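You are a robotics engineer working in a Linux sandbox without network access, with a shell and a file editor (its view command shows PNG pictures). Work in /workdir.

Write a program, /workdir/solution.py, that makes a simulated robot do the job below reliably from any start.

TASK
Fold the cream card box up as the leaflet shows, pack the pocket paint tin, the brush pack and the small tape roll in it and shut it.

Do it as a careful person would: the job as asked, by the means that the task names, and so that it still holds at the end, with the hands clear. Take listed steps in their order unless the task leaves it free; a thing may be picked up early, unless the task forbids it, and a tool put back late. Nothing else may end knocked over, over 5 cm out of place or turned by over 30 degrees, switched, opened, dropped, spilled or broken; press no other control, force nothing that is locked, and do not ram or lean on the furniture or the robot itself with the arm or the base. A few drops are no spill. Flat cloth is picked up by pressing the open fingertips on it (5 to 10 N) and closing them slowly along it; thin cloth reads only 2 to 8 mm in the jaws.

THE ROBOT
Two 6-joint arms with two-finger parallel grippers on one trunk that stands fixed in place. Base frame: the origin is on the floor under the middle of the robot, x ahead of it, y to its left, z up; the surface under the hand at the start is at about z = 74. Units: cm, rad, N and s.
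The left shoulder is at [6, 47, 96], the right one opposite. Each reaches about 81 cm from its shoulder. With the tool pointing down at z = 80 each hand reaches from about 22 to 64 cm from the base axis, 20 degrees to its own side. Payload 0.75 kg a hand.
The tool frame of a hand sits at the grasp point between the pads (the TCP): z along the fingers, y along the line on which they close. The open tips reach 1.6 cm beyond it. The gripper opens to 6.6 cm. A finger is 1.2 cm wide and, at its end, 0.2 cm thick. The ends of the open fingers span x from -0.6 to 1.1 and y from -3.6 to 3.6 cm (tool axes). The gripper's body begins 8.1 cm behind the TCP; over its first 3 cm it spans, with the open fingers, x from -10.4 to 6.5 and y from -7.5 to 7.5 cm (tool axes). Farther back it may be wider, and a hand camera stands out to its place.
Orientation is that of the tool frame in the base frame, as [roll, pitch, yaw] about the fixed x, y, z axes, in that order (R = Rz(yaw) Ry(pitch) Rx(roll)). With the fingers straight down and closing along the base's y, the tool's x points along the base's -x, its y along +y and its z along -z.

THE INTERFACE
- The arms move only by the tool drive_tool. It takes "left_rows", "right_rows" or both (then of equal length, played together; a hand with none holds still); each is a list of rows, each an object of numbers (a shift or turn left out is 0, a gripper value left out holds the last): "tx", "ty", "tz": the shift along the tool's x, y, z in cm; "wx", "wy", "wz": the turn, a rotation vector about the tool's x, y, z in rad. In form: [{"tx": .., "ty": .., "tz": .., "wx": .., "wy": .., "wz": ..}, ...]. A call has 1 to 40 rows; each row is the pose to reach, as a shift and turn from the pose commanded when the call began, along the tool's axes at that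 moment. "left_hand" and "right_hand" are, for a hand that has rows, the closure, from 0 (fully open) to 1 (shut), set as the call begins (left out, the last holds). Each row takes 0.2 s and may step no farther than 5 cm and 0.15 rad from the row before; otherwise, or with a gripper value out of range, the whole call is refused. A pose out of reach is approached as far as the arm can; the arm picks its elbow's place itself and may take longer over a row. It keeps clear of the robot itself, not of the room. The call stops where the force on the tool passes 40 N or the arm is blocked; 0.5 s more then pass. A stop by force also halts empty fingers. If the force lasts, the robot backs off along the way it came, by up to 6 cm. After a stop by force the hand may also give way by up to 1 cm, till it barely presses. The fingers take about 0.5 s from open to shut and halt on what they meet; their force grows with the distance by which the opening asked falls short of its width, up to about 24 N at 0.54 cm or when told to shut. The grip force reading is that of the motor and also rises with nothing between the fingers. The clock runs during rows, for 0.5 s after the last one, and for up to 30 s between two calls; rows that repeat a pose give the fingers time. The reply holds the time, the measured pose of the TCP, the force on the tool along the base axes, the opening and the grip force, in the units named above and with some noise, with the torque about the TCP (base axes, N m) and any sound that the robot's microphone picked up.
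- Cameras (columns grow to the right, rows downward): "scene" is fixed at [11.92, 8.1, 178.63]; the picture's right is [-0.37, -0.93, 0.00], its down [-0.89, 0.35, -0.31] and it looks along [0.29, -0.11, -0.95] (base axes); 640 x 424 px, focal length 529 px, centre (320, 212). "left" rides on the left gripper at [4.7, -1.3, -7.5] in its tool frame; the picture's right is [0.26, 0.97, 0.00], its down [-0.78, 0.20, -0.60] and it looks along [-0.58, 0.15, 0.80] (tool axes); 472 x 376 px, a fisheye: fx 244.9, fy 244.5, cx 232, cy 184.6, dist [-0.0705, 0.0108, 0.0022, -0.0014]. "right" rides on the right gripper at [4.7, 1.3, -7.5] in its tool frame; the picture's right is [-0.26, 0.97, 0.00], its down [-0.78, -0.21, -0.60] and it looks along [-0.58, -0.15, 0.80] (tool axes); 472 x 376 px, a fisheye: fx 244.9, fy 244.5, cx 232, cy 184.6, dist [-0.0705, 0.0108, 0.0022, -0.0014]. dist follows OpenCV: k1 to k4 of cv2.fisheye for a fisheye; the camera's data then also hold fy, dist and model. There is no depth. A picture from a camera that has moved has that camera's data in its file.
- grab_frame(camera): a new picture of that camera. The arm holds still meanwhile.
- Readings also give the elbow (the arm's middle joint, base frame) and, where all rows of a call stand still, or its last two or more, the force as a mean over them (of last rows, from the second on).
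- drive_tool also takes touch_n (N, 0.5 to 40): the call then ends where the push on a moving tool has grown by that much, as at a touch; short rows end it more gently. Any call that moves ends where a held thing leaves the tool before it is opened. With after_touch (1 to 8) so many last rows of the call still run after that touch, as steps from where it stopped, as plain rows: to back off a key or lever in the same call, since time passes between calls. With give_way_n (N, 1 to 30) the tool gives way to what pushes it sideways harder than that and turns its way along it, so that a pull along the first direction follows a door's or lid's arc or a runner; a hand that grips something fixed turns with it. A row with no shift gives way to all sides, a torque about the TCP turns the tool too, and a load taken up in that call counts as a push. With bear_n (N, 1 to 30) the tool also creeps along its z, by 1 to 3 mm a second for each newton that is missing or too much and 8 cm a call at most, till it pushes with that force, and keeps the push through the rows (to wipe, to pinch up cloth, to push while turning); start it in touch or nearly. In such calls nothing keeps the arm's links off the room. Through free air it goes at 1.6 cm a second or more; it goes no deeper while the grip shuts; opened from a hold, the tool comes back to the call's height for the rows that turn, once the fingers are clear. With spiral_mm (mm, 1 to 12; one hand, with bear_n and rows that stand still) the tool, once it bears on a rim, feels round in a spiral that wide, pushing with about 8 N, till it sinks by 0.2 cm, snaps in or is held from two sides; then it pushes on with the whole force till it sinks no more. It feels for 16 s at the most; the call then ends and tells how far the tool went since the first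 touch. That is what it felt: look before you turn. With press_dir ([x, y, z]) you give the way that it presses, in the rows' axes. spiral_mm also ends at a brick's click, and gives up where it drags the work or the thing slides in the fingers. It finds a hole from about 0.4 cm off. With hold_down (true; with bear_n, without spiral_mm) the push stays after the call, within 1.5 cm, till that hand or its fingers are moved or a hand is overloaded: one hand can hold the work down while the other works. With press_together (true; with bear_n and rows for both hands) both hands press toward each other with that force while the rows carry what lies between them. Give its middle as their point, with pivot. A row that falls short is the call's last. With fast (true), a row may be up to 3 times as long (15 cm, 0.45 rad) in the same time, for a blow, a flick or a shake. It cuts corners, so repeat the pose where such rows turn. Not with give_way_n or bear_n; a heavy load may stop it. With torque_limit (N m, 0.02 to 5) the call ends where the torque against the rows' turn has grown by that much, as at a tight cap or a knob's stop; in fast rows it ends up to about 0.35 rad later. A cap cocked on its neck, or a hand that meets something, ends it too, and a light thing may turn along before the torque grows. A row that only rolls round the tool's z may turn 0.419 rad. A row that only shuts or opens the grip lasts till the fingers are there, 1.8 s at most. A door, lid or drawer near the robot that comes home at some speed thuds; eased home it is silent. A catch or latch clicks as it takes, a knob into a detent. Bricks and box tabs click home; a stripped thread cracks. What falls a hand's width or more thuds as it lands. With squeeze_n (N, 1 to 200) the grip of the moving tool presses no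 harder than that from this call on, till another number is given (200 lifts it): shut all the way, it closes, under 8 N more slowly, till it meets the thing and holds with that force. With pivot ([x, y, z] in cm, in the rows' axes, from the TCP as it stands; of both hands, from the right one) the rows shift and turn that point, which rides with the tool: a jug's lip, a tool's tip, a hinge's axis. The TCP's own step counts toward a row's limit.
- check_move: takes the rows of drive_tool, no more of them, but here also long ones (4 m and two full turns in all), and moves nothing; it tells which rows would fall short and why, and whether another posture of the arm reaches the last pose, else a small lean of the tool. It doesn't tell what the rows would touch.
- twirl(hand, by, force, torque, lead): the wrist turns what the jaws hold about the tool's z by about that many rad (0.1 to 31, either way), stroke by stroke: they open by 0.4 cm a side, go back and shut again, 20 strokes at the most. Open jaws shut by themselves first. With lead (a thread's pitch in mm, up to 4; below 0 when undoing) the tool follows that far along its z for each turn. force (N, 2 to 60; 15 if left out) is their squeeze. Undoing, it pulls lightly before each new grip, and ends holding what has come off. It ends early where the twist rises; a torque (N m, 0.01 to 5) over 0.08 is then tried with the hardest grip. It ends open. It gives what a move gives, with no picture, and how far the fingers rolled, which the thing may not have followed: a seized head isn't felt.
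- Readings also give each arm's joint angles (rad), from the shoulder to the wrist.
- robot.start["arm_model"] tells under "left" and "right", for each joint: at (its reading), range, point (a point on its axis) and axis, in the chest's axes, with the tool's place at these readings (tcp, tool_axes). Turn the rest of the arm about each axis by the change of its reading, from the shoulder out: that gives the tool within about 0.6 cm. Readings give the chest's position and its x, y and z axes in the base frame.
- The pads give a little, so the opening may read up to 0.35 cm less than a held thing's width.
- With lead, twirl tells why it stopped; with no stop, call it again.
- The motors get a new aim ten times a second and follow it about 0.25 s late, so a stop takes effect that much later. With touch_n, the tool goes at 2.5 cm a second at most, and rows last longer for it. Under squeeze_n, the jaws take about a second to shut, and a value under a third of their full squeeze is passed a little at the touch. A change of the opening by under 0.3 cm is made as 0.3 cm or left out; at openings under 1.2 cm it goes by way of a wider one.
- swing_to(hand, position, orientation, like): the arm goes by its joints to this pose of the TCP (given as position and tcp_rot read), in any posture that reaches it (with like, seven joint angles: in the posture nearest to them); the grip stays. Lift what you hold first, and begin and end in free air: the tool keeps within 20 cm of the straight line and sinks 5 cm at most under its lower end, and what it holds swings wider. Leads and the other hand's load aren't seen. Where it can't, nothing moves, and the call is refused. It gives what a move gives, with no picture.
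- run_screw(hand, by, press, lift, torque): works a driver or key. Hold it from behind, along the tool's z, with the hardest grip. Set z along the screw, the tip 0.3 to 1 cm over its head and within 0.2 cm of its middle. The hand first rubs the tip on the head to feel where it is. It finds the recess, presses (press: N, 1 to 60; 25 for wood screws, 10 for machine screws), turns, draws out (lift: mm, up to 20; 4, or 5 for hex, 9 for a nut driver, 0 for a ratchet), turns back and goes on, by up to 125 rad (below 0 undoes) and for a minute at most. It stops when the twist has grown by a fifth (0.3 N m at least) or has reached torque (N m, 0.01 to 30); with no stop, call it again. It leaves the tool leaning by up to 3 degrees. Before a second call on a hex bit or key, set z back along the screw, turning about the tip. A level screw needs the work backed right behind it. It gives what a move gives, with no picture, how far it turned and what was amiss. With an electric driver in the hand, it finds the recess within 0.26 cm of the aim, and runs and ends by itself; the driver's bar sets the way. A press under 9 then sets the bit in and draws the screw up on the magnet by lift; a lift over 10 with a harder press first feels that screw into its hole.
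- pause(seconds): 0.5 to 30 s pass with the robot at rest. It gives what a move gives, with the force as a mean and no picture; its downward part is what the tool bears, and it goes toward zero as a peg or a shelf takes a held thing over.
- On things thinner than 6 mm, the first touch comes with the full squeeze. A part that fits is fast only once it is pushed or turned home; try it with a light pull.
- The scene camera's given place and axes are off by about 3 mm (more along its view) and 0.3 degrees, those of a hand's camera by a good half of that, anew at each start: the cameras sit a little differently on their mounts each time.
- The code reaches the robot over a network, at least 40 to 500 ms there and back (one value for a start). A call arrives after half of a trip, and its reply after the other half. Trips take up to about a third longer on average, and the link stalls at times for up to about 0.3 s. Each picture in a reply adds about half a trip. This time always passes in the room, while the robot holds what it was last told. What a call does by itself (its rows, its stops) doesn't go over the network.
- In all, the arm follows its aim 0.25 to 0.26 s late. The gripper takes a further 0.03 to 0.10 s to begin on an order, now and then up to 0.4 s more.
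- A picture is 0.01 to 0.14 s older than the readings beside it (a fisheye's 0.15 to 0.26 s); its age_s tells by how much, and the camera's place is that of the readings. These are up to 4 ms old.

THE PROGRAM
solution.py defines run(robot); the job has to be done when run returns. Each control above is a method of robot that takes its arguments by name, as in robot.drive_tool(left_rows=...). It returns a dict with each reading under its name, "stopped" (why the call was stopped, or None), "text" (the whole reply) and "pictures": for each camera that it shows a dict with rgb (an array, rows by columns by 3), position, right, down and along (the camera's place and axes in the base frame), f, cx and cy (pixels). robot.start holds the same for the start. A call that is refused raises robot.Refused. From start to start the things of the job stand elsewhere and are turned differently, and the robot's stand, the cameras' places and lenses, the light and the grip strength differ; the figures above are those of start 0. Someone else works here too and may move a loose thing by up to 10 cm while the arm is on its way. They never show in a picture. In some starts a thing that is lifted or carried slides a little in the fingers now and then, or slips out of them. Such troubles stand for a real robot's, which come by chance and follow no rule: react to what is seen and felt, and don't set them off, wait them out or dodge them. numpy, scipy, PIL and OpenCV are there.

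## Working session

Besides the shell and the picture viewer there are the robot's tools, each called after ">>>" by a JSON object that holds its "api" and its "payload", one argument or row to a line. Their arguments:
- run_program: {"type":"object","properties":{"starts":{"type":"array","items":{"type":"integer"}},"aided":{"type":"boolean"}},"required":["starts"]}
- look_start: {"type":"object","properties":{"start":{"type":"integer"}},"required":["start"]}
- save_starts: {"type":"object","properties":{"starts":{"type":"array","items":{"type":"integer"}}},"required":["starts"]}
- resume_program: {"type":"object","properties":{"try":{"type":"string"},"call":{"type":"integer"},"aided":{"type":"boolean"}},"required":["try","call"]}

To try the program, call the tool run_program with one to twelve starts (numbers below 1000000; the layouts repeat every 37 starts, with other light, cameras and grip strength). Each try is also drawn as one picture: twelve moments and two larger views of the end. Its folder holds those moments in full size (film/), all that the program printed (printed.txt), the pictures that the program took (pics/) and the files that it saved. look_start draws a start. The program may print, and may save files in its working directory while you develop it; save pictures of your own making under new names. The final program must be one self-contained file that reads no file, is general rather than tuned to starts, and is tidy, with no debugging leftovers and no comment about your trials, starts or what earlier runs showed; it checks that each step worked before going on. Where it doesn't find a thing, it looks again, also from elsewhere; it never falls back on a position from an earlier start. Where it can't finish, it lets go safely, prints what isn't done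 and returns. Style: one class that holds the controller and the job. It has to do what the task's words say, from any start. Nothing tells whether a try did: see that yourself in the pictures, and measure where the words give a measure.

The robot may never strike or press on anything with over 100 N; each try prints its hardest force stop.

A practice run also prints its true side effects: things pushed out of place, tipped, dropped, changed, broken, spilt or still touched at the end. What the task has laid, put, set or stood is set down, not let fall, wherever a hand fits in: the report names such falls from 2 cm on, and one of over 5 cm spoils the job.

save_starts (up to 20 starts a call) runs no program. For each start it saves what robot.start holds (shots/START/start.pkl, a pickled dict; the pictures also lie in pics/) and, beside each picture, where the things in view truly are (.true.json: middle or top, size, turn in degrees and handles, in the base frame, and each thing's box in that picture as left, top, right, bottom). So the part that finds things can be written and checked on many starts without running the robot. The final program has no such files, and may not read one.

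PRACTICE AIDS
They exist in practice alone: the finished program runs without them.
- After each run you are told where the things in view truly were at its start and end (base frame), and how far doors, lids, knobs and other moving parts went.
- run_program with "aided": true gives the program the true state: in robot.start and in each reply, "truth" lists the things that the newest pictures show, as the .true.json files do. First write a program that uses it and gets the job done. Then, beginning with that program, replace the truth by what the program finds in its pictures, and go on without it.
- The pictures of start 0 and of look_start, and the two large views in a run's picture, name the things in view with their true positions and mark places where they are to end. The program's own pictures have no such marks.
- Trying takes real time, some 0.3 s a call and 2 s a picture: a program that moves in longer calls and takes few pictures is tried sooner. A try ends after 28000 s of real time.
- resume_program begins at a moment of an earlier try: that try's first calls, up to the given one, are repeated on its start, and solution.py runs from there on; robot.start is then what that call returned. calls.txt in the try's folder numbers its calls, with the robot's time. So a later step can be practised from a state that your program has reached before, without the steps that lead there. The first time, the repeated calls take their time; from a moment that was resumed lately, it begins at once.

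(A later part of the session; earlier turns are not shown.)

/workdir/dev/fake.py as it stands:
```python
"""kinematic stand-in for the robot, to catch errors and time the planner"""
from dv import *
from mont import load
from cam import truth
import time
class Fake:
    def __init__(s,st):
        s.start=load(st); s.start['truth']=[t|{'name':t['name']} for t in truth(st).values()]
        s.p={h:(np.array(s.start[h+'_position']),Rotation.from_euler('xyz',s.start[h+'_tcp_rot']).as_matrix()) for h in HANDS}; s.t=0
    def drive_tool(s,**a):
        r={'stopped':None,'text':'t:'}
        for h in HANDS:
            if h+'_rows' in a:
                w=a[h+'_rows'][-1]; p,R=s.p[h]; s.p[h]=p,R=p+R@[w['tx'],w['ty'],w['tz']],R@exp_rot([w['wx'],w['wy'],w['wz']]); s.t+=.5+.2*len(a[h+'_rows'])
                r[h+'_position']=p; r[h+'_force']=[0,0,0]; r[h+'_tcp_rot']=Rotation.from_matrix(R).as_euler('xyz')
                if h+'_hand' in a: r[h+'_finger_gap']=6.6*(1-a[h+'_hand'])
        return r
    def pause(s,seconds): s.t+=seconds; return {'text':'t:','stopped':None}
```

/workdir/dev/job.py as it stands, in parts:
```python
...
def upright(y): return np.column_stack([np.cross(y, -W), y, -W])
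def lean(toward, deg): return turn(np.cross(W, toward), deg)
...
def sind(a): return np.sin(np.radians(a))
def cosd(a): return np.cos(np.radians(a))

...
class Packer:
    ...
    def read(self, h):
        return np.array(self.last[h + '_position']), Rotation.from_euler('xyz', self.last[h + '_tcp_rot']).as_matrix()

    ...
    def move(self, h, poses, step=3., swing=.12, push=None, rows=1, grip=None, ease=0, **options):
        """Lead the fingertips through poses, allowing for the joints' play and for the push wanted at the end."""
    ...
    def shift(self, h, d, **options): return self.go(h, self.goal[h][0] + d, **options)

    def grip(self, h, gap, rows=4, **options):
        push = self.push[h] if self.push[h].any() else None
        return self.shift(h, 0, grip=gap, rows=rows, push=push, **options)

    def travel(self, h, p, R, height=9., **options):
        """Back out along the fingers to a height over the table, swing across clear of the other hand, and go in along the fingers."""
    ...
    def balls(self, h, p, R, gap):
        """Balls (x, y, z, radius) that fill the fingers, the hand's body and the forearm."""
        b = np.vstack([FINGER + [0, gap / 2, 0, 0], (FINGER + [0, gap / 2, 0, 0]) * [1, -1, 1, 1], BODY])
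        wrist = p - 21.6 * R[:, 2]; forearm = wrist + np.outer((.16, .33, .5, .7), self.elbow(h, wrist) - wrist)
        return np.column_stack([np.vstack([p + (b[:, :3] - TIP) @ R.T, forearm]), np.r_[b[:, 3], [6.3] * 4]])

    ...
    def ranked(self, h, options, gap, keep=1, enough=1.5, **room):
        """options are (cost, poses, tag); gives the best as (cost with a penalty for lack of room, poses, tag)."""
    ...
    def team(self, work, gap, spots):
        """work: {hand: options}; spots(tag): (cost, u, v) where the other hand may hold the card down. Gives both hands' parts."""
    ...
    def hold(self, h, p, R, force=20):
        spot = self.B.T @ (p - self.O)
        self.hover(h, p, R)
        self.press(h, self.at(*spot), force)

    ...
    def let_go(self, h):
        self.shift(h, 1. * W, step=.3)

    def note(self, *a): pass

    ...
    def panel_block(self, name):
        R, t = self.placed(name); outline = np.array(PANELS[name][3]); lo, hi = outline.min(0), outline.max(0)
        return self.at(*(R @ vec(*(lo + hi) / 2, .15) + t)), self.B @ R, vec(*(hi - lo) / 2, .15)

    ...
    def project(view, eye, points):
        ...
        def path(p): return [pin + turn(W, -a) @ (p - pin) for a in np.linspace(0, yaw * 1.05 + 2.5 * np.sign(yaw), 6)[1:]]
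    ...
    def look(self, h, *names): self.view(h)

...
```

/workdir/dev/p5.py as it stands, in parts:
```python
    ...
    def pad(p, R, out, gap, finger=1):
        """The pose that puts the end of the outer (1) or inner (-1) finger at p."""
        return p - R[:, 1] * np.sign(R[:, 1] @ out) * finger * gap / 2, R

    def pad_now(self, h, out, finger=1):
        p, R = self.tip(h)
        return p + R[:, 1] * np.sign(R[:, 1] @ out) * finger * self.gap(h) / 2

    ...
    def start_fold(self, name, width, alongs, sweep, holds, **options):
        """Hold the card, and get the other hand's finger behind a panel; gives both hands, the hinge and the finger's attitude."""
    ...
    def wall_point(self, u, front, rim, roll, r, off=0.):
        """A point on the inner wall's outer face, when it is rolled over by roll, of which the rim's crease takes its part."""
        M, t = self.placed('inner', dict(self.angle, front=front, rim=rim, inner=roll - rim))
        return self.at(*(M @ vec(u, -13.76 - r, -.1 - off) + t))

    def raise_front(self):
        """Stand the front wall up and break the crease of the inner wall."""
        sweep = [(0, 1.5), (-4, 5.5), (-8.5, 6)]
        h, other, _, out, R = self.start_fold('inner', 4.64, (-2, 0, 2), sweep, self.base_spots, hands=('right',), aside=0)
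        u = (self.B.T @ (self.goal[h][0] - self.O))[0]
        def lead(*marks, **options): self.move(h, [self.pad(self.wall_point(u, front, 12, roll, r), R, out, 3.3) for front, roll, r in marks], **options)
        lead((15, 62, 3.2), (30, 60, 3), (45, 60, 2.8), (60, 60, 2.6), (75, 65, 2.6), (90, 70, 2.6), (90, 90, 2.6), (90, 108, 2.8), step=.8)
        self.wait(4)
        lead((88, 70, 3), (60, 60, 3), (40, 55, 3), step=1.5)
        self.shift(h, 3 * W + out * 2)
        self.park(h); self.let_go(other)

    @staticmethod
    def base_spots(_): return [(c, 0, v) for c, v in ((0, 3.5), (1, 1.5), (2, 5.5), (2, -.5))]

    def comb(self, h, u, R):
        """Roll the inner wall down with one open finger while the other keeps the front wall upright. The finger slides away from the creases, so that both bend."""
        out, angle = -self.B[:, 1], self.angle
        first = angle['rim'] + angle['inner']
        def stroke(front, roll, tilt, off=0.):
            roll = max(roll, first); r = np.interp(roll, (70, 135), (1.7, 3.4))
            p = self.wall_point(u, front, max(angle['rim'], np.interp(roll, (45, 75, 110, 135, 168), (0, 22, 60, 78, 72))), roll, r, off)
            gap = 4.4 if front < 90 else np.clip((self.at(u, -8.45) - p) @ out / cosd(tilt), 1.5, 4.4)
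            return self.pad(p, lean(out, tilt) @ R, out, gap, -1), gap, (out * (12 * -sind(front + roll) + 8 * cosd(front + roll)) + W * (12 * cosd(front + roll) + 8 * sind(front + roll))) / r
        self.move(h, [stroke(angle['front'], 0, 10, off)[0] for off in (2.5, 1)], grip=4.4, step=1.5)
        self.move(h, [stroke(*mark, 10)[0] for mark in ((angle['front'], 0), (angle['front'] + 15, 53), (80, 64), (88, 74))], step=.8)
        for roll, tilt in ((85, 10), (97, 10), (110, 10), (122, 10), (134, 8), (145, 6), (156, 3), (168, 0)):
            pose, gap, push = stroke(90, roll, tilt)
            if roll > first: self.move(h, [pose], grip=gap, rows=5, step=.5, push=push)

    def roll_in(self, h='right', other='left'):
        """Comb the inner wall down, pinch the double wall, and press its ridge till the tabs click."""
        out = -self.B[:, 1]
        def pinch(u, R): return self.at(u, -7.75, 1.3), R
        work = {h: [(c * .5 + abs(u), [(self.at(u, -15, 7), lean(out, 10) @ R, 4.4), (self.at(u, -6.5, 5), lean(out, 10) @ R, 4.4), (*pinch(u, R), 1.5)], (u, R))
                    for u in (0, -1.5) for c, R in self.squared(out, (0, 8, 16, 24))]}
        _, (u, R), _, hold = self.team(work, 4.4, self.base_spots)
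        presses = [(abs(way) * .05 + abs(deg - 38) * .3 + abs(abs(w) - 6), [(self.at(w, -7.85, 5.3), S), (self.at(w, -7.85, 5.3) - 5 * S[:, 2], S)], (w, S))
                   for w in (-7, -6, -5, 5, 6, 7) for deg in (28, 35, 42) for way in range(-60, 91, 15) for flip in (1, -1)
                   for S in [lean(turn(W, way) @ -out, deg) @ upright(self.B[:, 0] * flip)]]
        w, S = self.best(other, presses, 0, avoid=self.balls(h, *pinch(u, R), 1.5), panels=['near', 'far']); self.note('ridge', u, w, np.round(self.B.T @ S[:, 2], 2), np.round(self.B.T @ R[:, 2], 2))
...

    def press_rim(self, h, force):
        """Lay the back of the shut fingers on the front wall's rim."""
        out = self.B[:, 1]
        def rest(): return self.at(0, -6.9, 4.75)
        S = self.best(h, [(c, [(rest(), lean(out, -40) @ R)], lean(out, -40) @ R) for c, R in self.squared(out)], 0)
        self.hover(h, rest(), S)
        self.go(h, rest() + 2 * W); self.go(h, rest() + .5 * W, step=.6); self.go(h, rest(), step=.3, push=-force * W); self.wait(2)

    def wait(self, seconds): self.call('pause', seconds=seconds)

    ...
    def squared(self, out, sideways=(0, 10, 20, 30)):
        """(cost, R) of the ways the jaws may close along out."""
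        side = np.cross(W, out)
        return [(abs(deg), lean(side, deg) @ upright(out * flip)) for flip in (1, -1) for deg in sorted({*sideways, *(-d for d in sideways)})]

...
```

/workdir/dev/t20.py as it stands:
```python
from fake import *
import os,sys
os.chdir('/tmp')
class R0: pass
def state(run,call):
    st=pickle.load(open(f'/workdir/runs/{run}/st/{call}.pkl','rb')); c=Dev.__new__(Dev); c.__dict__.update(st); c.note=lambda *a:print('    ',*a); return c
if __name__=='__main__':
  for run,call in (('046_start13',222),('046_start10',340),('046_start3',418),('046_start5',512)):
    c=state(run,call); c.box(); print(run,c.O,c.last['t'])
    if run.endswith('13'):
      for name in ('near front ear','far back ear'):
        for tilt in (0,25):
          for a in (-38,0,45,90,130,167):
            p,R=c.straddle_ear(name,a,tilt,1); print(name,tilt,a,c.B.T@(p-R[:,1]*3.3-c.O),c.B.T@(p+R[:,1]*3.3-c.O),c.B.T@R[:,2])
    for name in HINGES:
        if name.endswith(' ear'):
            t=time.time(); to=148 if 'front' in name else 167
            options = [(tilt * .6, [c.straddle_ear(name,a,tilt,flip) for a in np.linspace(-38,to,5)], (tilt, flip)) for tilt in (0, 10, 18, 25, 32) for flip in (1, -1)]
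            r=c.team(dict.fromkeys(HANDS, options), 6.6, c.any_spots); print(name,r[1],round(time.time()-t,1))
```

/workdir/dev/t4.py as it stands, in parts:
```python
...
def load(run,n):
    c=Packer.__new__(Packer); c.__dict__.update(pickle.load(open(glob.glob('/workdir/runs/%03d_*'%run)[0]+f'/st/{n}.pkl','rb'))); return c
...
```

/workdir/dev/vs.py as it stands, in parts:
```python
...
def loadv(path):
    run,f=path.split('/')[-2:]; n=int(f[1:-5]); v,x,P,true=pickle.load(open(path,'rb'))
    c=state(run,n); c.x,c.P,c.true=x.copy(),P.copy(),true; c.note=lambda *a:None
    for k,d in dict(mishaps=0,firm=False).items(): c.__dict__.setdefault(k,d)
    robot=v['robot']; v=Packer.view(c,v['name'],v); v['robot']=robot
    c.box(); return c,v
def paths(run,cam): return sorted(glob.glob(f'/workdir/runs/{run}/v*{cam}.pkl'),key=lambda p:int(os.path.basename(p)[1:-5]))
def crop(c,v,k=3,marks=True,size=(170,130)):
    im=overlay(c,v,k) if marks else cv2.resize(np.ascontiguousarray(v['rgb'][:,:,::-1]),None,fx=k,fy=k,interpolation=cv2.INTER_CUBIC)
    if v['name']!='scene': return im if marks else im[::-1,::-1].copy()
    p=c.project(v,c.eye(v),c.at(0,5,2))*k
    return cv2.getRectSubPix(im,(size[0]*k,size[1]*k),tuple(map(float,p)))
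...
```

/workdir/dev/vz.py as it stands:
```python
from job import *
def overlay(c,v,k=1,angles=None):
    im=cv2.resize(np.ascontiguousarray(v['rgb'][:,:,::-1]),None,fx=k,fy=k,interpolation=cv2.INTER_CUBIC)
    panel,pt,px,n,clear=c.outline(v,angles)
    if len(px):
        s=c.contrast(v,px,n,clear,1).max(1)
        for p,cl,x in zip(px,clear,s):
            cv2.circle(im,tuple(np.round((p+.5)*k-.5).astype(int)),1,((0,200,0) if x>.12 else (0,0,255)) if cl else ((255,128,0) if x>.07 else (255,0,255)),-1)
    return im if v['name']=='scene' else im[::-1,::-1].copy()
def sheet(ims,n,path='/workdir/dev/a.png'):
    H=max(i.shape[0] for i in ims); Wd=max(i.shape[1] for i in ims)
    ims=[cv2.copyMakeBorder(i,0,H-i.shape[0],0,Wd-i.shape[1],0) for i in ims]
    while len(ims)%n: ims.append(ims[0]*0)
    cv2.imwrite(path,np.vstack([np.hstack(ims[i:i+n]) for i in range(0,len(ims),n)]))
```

```bash
cd /workdir/dev; cat ed.py
cat > e4.py <<'E'
from ed import sub, between
s=open('p5.py').read()
a=s.index('    def raise_front(self):'); b=s.index('    def press_rim(')
s=s[:a]+'''    def raise_front(self):
        """Break the inner wall's crease while the table still backs the rim, then stand the front wall up."""
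        sweep = [(0, 1.5), (-4, 5.5), (-8.5, 6)]
        h, other, _, out, R = self.start_fold('inner', 4.64, (-2, 0, 2), sweep, self.base_spots, hands=('right',), aside=0)
        u = (self.B.T @ (self.goal[h][0] - self.O))[0]
        def lead(*marks, **options): self.move(h, [self.pad(self.wall_point(u, front, 11, roll, r), R, out, 3.3) for front, roll, r in marks], **options)
        lead((3, 76, 3.1), (2, 92, 2.9), (2, 108, 2.7), step=.6, push=-2 * W - 2 * out)
        self.wait(2)
        lead((15, 96, 2.7), (30, 90, 2.8), (45, 86, 2.9), (60, 83, 3), (75, 82, 3), (89, 82, 3), step=.8)
        self.wait(4)
        lead((84, 55, 3.2), (60, 45, 3.2), (40, 40, 3.2), step=1.5)
        self.shift(h, 3 * W + out * 2)
        self.park(h); self.let_go(other)

    @staticmethod
    def base_spots(_): return [(c, 0, v) for c, v in ((0, 3.5), (1, 1.5), (2, 5.5), (2, -.5))]

    def comb(self, h, u, R):
        """Roll the inner wall down with one open finger; the other, once it is below the rim, keeps the front wall upright."""
        out, angle = -self.B[:, 1], self.angle
        first = angle['rim'] + angle['inner']
        def stroke(front, roll, tilt, off=0.):
            roll = max(roll, first); r = np.interp(roll, (100, 140), (2.7, 3.4))
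            p = self.wall_point(u, front, max(angle['rim'], np.interp(roll, (45, 110, 168), (10, 30, 50))), roll, r, off)
            clear = np.interp(p[2] - self.table - 4 * sind(tilt), (3.6, 4.4), (.15, .9))
            gap = 5.2 if front < 90 else np.clip((self.at(u, -8.3 - clear) - p) @ out / cosd(tilt), 1.5, 5.2)
            return self.pad(p, lean(out, tilt) @ R, out, gap, -1), gap, (out * (12 * -sind(front + roll) + 4 * cosd(front + roll)) + W * (12 * cosd(front + roll) + 4 * sind(front + roll))) / r
        self.move(h, [stroke(angle['front'], 0, 14, off)[0] for off in (2.5, 1)], grip=5.2, step=1.5)
        self.move(h, [stroke(*mark, 14)[0] for mark in ((angle['front'], 0), (angle['front'] + 15, first + 15), (80, first + 20), (87, min(first + 25, 125)))], step=.8)
        for roll, tilt in ((97, 14), (110, 14), (122, 12), (134, 9), (145, 6), (156, 3), (168, 0)):
            pose, gap, push = stroke(90, roll, tilt)
            if roll > min(first + 25, 125): self.move(h, [pose], grip=gap, rows=5, step=.5, push=push)

    def roll_in(self, h='right', other='left'):
        """Comb the inner wall down, pinch the double wall, and press its ridge till the tabs click."""
        along, out = self.B[:, 0], -self.B[:, 1]
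        def pinch(u, R): return self.at(u, -7.75, 1.3), R
        combs = [(c * .5 + abs(u), [(self.at(u, -15, 7), lean(out, 14) @ R, 5.2), (self.at(u, -6.5, 5), lean(out, 14) @ R, 5.2), (*pinch(u, R), 1.5)], (u, R))
                 for u in (0, -1.5, 1.5, -3, 3) for c, R in self.squared(out, (0, 8, 16, 24))]
        presses = [(a * .1 + b * .5 + abs(abs(w) - 6), [(p, S), (p - 5 * S[:, 2], S)], (w, S))
                   for w in (-7, -5.5, 5.5, 7) for a in (10, 20, 30, 40) for b in (0, 10, 20, 30) for flip in (1, -1)
                   for p, S in [(self.at(w, -7.55, 5.3), lean(along * np.sign(w), a) @ lean(-out, b) @ upright(along * flip))]]
        work = [(cost + c * .6, poses, (*tag, *press)) for cost, poses, tag in self.ranked(h, combs, 5.2, keep=24)
                for c, _, press in self.ranked(other, presses, 0, enough=2, avoid=self.balls(h, *pinch(*tag), 1.5), panels=['near', 'far'])]
        _, (u, R, w, S), _, hold = self.team({h: work}, 5.2, self.base_spots)
        self.note('ridge', u, w, np.round(self.B.T @ S[:, 2], 2), np.round(self.B.T @ R[:, 2], 2))
        self.park(h); self.hold(other, *hold)
        self.travel(h, *self.pad(self.at(u, -16, 11), lean(out, 14) @ R, out, 5.2, -1), grip=6.6, squeeze_n=200)
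        self.look(h, 'front', 'inner')
        self.heard = ''
        self.comb(h, u, R)
        self.go(h, *pinch(u, R), step=.4)
        self.grip(h, 0, rows=8, squeeze_n=200)
        self.note('pinch', self.gap(h))
        if not .5 < self.gap(h) < 2.2: raise InterruptedError('the double wall is not in the fingers')
        def clasp(squeeze): self.grip(h, self.gap(h) + .45, squeeze_n=200); self.grip(h, 0, rows=8, squeeze_n=squeeze)
        clasp(4)
        self.let_go(other)
        ridge = self.at(w, (self.B.T @ (self.pad_now(h, out) - self.O))[1] + .75, 5.2)
        self.travel(other, ridge + 3 * W, S, grip=0); self.go(other, ridge + 1.3 * W, step=.6)
        ridge += out * ((ridge - self.tip(other)[0]) @ out) * .7
        def slipped(): return self.tip(other)[0][2] < ridge[2] - .9
        for force, squeeze in ((9, 0), (17, 0), (22, 0), (20, 12), (6, 0), (6, 4), (18, 0), (25, 0), (24, 200), (24, 4)):
            if squeeze: clasp(squeeze)
            self.go(other, ridge, push=-force * (W + .1 * out), rows=5); self.wait(1.5)
            if 'click' in self.heard or slipped(): break
        if not slipped():
            self.grip(h, self.gap(h) + .5, rows=6, squeeze_n=200)
            self.go(other, ridge - .1 * W, push=-20 * W, rows=5); self.wait(2)
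        self.go(other, ridge + 3 * W - 2 * out, step=.6)
        self.grip(h, 6.6, rows=6, squeeze_n=200)
        self.shift(h, 7 * W)

'''+s[b:]
open('p5.py','w').write(s)
E
python3 e4.py; ./mk; cat > t27.py <<'E'
from t20 import *
import time
class Stop(Exception): pass
for run,call in (('050_start1',451),('050_start16',444),('050_start2',539),('050_start12',459),('050_start10',489),('050_start7',522),('050_start5',559)):
    c=state(run,call); c.box(); print(run,c.O,np.degrees(c.x[PLACE][2]))
    def park(h): raise Stop
    c.park=park; t=time.time()
    try: c.roll_in()
    except Stop: print(round(time.time()-t,1))
E
python3 t27.py
```

```text
def sub(f,*pairs):
    s=open(f).read()
    for a,b in zip(pairs[::2],pairs[1::2]):
        assert s.count(a)==1,(f,a,s.count(a)); s=s.replace(a,b)
    open(f,'w').write(s)
def between(f,a,b,new):
    s=open(f).read(); i=s.index(a); j=s.index(b,i+1) if b else len(s); open(f,'w').write(s[:i]+new+s[j:])
050_start1 [37.2  3.7 74. ] 6.000000000000001
     team right 14 14 (0, 5.5) lean [0. 0. 1.]
     ridge 1.5 -5.5 [ 0.49 -0.17 -0.85] [-0.14 -0.   -0.99]
3.8
050_start16 [36.9  8.4 74. ] 1.0
     team right 18 11 (0, 5.5) lean [0. 0. 1.]
     ridge -3 5.5 [-0.3  -0.5  -0.81] [ 0.14  0.   -0.99]
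2.7
050_start2 [37.5  5.7 74. ] 11.0
     team right 18 12 (0, 5.5) lean [0. 0. 1.]
     ridge -3 5.5 [-0.3  -0.5  -0.81] [ 0.14 -0.   -0.99]
4.7
050_start12 [37.4 -0.8 74. ] 6.000000000000001
     team right 11 15 (0, 5.5) lean [0. 0. 1.]
     ridge 3 -5.5 [ 0.49 -0.17 -0.85] [ 0.  0. -1.]
3.2
050_start10 [39.3  8.3 74. ] -2.0
     team right 21 9 (0, 5.5) lean [0. 0. 1.]
     ridge -3 5.5 [-0.15 -0.5  -0.85] [ 0.28  0.   -0.96]
3.3
050_start7 [36.7 10.  74. ] 1.0
     team right 15 13 (0, 5.5) lean [0. 0. 1.]
     ridge -3 5.5 [-0.32 -0.34 -0.88] [ 0.14  0.   -0.99]
4.0
050_start5 [37.2  5.1 74. ] 6.000000000000001
     team right 14 16 (0, 5.5) lean [0. 0. 1.]
     ridge 3 -5.5 [ 0.49 -0.17 -0.85] [ 0.  0. -1.]
5.2
```

```bash
cd /workdir/dev; cat > t28.py <<'E'
from vs import *
def tagged(run):
    out=[]
    for cam in 'lrs':
        for p in paths(run,cam):
            out.append((int(os.path.basename(p)[1:-5]),p,pickle.load(open(p,'rb'))[0].get('names')))
    return sorted(out)
if __name__=='__main__':
    T=tagged(sys.argv[1]); V=[t for t in T if t[2] is not None and t[2][:1]!=('look',)]
    print([(n,p[-5],names) for n,p,names in V])
    pick=[V[i] for i in map(int,sys.argv[3:])]
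    sheet([crop(*loadv(p),1,sys.argv[2]=='m') for n,p,names in pick],3)
E
python3 t28.py 050_start2 m 0 3 5 7 9 11 13 14 16; sed -n '/def calibrate/,$p' p3.py
```

```text
[(97, 'l', ()), (124, 'l', ()), (140, 'l', ()), (155, 'l', ()), (170, 'l', ()), (203, 'l', ('far',)), (252, 'l', ('far',)), (267, 'l', ()), (313, 'l', ('near',)), (328, 'l', ()), (348, 'r', ('near front ear',)), (368, 'l', ('near back ear',)), (384, 'l', ()), (399, 'l', ()), (402, 'l', ('far front ear',)), (423, 'l', ('far front ear',)), (444, 'l', ('far back ear',)), (460, 'l', ()), (500, 'r', ('near', 'far', 'front', 'inner')), (521, 'r', ('near', 'far', 'front', 'inner')), (539, 'r', ('near', 'far', 'front', 'inner')), (581, 'r', ('near', 'far', 'front', 'inner')), (614, 'r', ('near', 'far', 'front', 'inner')), (646, 'r', ('near', 'far', 'front', 'inner')), (678, 'r', ('near', 'far', 'front', 'inner')), (730, 'r', ('near', 'far', 'front', 'inner')), (781, 'r', ('near', 'far', 'front', 'inner')), (832, 'r', ('near', 'far', 'front', 'inner'))]
    def calibrate(self, h):
        """Look at the flat blank from several postures, which tells how far the arm's joints are off their readings."""
        views, agreed = [self.view(h, self.robot.start['pictures'][h])], 0
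        for u, v, w, roll, tilt, way in ((0, 0, 15, 0, 0, 0), (-7, 8, 10, -80, 20, 80), (-7, -9, 9, 0, 25, 0), (7, -6, 9, 90, 25, -50), (7, 9, 8, 0, 30, 40),
                                         (0, 6, 7, -80, 5, 0), (-6, 0, 8, 100, 20, -90), (0, 16, 12, 45, 10, 0), (-5, -5, 13, -45, 20, 40), (3, 0, 12, 0, 25, 0)):
            p = self.at(u, v, w); home = self.toward(h, p)
            wanted = lean(turn(W, way) @ home, tilt) @ upright(turn(W, roll - 90) @ home)
            options = [(np.degrees(np.linalg.norm(log_rot(wanted.T @ R))) + d * 3, [(p + home * d, R), (p + home * d - 1.2 * W, R)], None)
                       for _, R in self.attitudes(h, p) for d in (0, 5, 10, 15)]
            self.travel(h, *self.ranked(h, options, 6.6, avoid=self.hand_balls(HANDS[h == 'left']))[0][1][0], grip=6.6)
            self.settle(h, -1.2 * W); self.wait(.5)
            views.append(self.view(h)); agreed += self.observe(views[-1], 7)
            if agreed == 7: break
        self.seat_camera(h, views)
        self.goal[h] = self.tip(h)
        self.gauge(h); self.park(h)
        return agreed >= 4

    def table_map(self, view, xs, ys):
        """The colours (shade, warmth, redness) on a grid over the table, and where the view shows neither robot nor box."""
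        X = np.dstack([*np.meshgrid(xs, ys, indexing='ij'), np.full((len(xs), len(ys)), self.table)]).reshape(-1, 3)
        pixel = self.project(view, self.eye(view), X)
        free = self.in_sight(view, X) & np.isinf(self.first_hit(self.frames(), self.eye(view)[0], X))
        return np.column_stack([self.sample(view[k], pixel) for k in ('shade', 'warmth', 'red')]).reshape(len(xs), -1, 3), free.reshape(len(xs), -1)

    def bare(self, view):
        """The bare table's colour in a view."""
        colour, free = self.table_map(view, np.arange(self.near + 1, self.far - 1), np.arange(self.right + 1, self.right + 55))
        return np.median(colour[free], 0) if free.sum() > 20 else np.full(3, np.nan)

    def measure_table(self, views):
        """Find the table's near and right edges and the foot of the leaflet."""
        xs, ys = np.arange(6, 90, .4), np.arange(-60, 50, .4)
        votes = 0
        for view in views:
            colour, free = self.table_map(view, xs, ys); shade, warmth, _ = np.moveaxis(colour - self.bare(view), 2, 0)
            votes = votes + free * np.isfinite(shade) * np.where((np.abs(warmth) < .11) & (shade > -.65) & (shade < .27), 1., -1.)
        def rise(profile, places, low, high):
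            step = np.convolve(profile, np.r_[np.linspace(.5, 1, 9), 0, -np.linspace(1, .5, 9)], 'same')
            return places[np.where((places > low) & (places < high), step, -np.inf).argmax()]
        def rows(low, high): return votes[:, (ys > low) & (ys < high)].sum(1)
        def columns(low, high): return votes[(xs > low) & (xs < high)].sum(0)
        self.near = rise(rows(self.O[1] - 28, self.O[1] + 5), xs, 14, self.O[0] - 5)
        self.right = rise(columns(self.near + 2, self.near + 32), ys, -52, self.O[1] - 18)
        self.far = rise(-rows(self.right + 20, self.right + 50), xs, self.near + 28, self.near + 55)
        end = rise(-columns(self.far + 1, self.far + 6), ys, self.right + 3, self.right + 30)
        tilt = lean(U, 15)
        self.blocks = [(vec(self.far, end + 25, self.table) + tilt @ vec(4, 0, 16), tilt, vec(4, 25, 18)), (vec(0, 0, self.table), np.eye(3), vec(17.7, 70, 11.3))]
        self.note('table', np.round([self.near, self.right, self.far, end], 1))

    def item_block(self, name):
        x, y, yaw = self.items[name]
        return vec(x, y, self.table + SIZES[name][2] / 2), turn(W, yaw), SIZES[name] / 2

    def spot(self, view, name):
        """A thing's pose (x, y, turn), found by its colour and fitted to its silhouette; None if the view doesn't show it well."""
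        size, cell, eye = SIZES[name], .12, self.eye(view)[0]
        xs, ys = np.arange(self.near - 4, self.far + 20, cell), np.arange(self.right - 4, self.right + 66, cell)
        warmth, red = (self.plan(view, view[k], size[2], np.meshgrid(xs, ys)) - b for k, b in zip(('warmth', 'red'), self.bare(view)[1:]))
        mask = {'paint tin': warmth < -.24, 'brush pack': (red > .42) & (warmth < 1.75 * red), 'tape roll': (warmth - red > .34) & (red < .45 * (warmth - red))}[name]
        mask = cv2.morphologyEx(cv2.morphologyEx(np.uint8(mask), cv2.MORPH_OPEN, np.ones((2, 2))), cv2.MORPH_CLOSE, np.ones((9, 9)))
        ways = np.array([heading(a)[:2] for a in range(0, 360, 10)]).T
        best = .2, None
        for contour in cv2.findContours(mask, cv2.RETR_EXTERNAL, cv2.CHAIN_APPROX_NONE)[0]:
            hull = cv2.convexHull(contour)
            if not .5 < cv2.contourArea(hull) * cell**2 / (size[0] * size[1]) < 2.2: continue
            points = hull[:, 0] * cell + [xs[0], ys[0]]; reach = (points @ ways).max(0)
            rim = np.column_stack([points[(points @ ways).argmax(0)] + .3 * ways.T, np.full(36, self.table + size[2])])
            shown = self.in_sight(view, rim) & (self.first_hit(self.frames(), eye, rim) > 1)
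            if shown.sum() < 27: continue
            shrink = (eye[2] - self.table - size[2]) / (eye[2] - self.table)
            def misfit(a):
                top = footprint(name, a)
                return ((np.vstack([top, eye[:2] + (top - eye[:2]) * shrink]) @ ways).max(0) + a[3] - reach)[shown]
            fit = min((least_squares(misfit, [*points.mean(0), yaw, 0], x_scale=[1, 1, 20, 1]) for yaw in (0, 60, 120)), key=lambda f: f.cost)
            error = np.hypot(fit.fun.std(), fit.x[3] * .4)
            self.note('fit', name, view['name'], np.round(fit.x, 2), round(fit.fun.std(), 2), shown.sum()) if error > .2 else 0
            if error < best[0] and fit.x[0] > self.near - 2 and fit.x[1] > self.right - 2: best = error, fit.x[:3] * [1, 1, name != 'tape roll']
        return best[1]
```

View /workdir/dev/a.png

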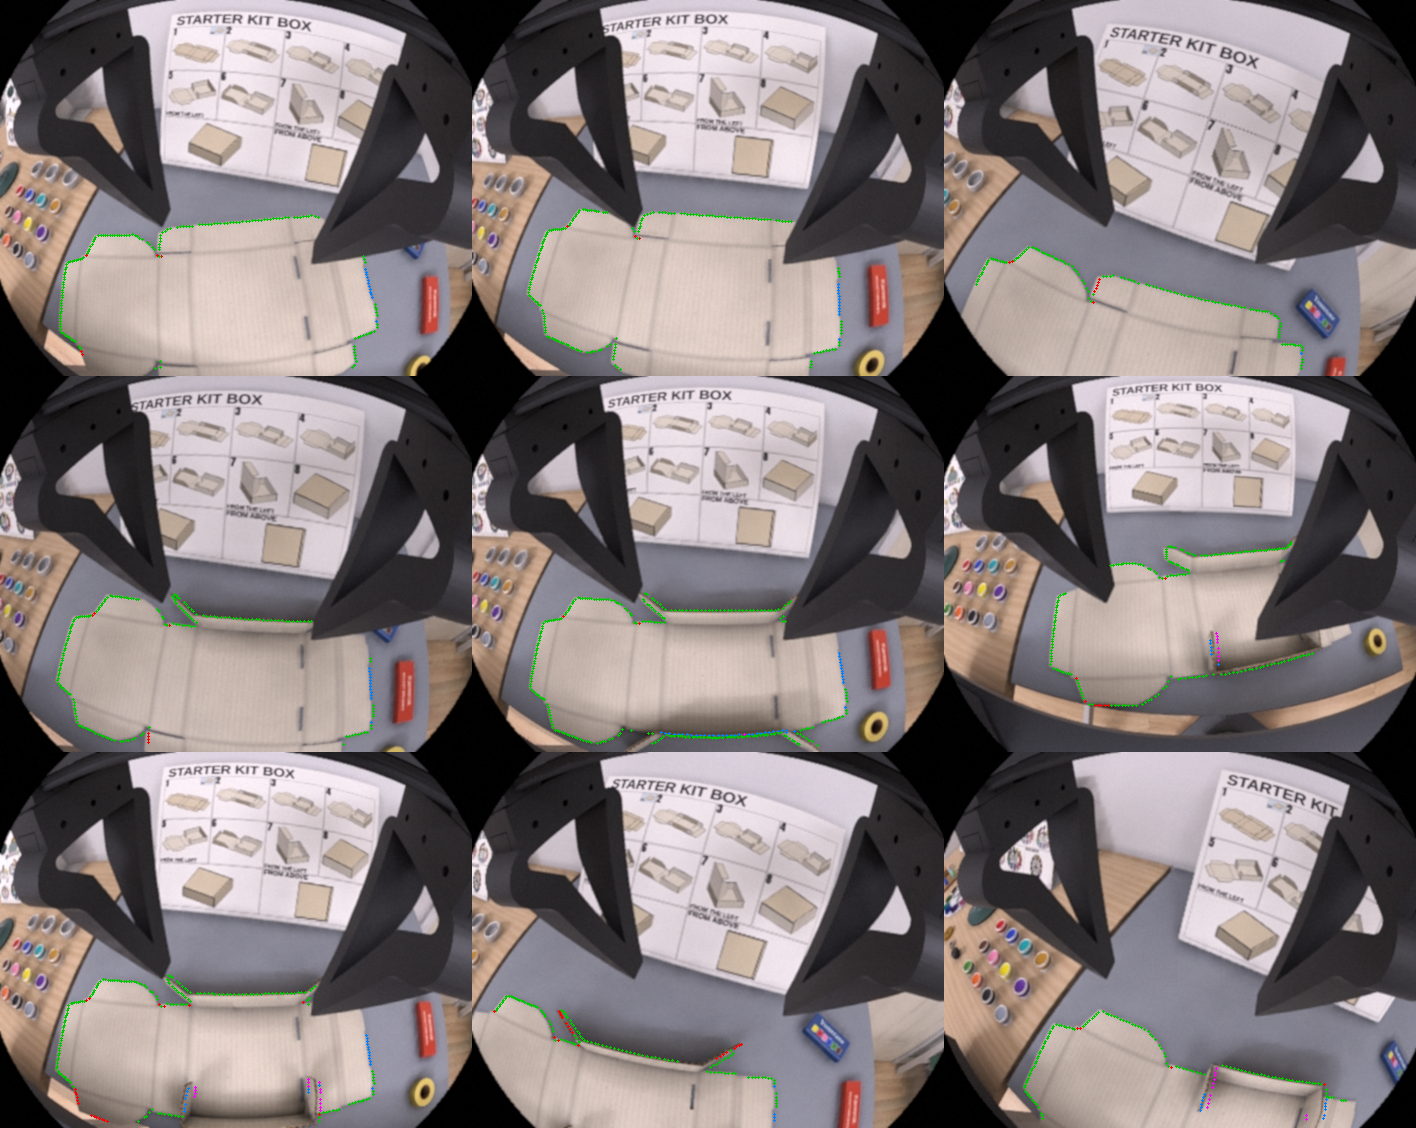

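```bash
cd /workdir/dev; cat > t29.py <<'E'
from t28 import *
def zoom(c,v,names,k=4,size=(118,94),marks=False):
    X=np.mean([c.panel_block(n)[0] for n in names],0); p=c.project(v,c.eye(v),X)
    im=overlay(c,v,k) if marks else cv2.resize(np.ascontiguousarray(v['rgb'][:,:,::-1]),None,fx=k,fy=k,interpolation=cv2.INTER_CUBIC)
    if marks and v['name']!='scene': im=im[::-1,::-1].copy()
    im=cv2.getRectSubPix(im,(size[0]*k,size[1]*k),tuple(map(float,(p+.5)*k)))
    im=im[::-1,::-1].copy() if v['name']!='scene' else im
    cv2.putText(im,' '.join(f'{SH[n]}={c.angle[n]:.0f}' for n in names),(5,15),0,.5,(0,255,255),1)
    return im
if __name__=='__main__':
    ims=[]
    for run in sys.argv[2:]:
        for n,p,names in tagged(run):
            if names and names[0]!='look' and sys.argv[1] in names[0]: ims.append(zoom(*loadv(p),names))
    sheet(ims[:12],4)
E
python3 t29.py ear 050_start1 050_start10 050_start12
```

```text
(no output)
```

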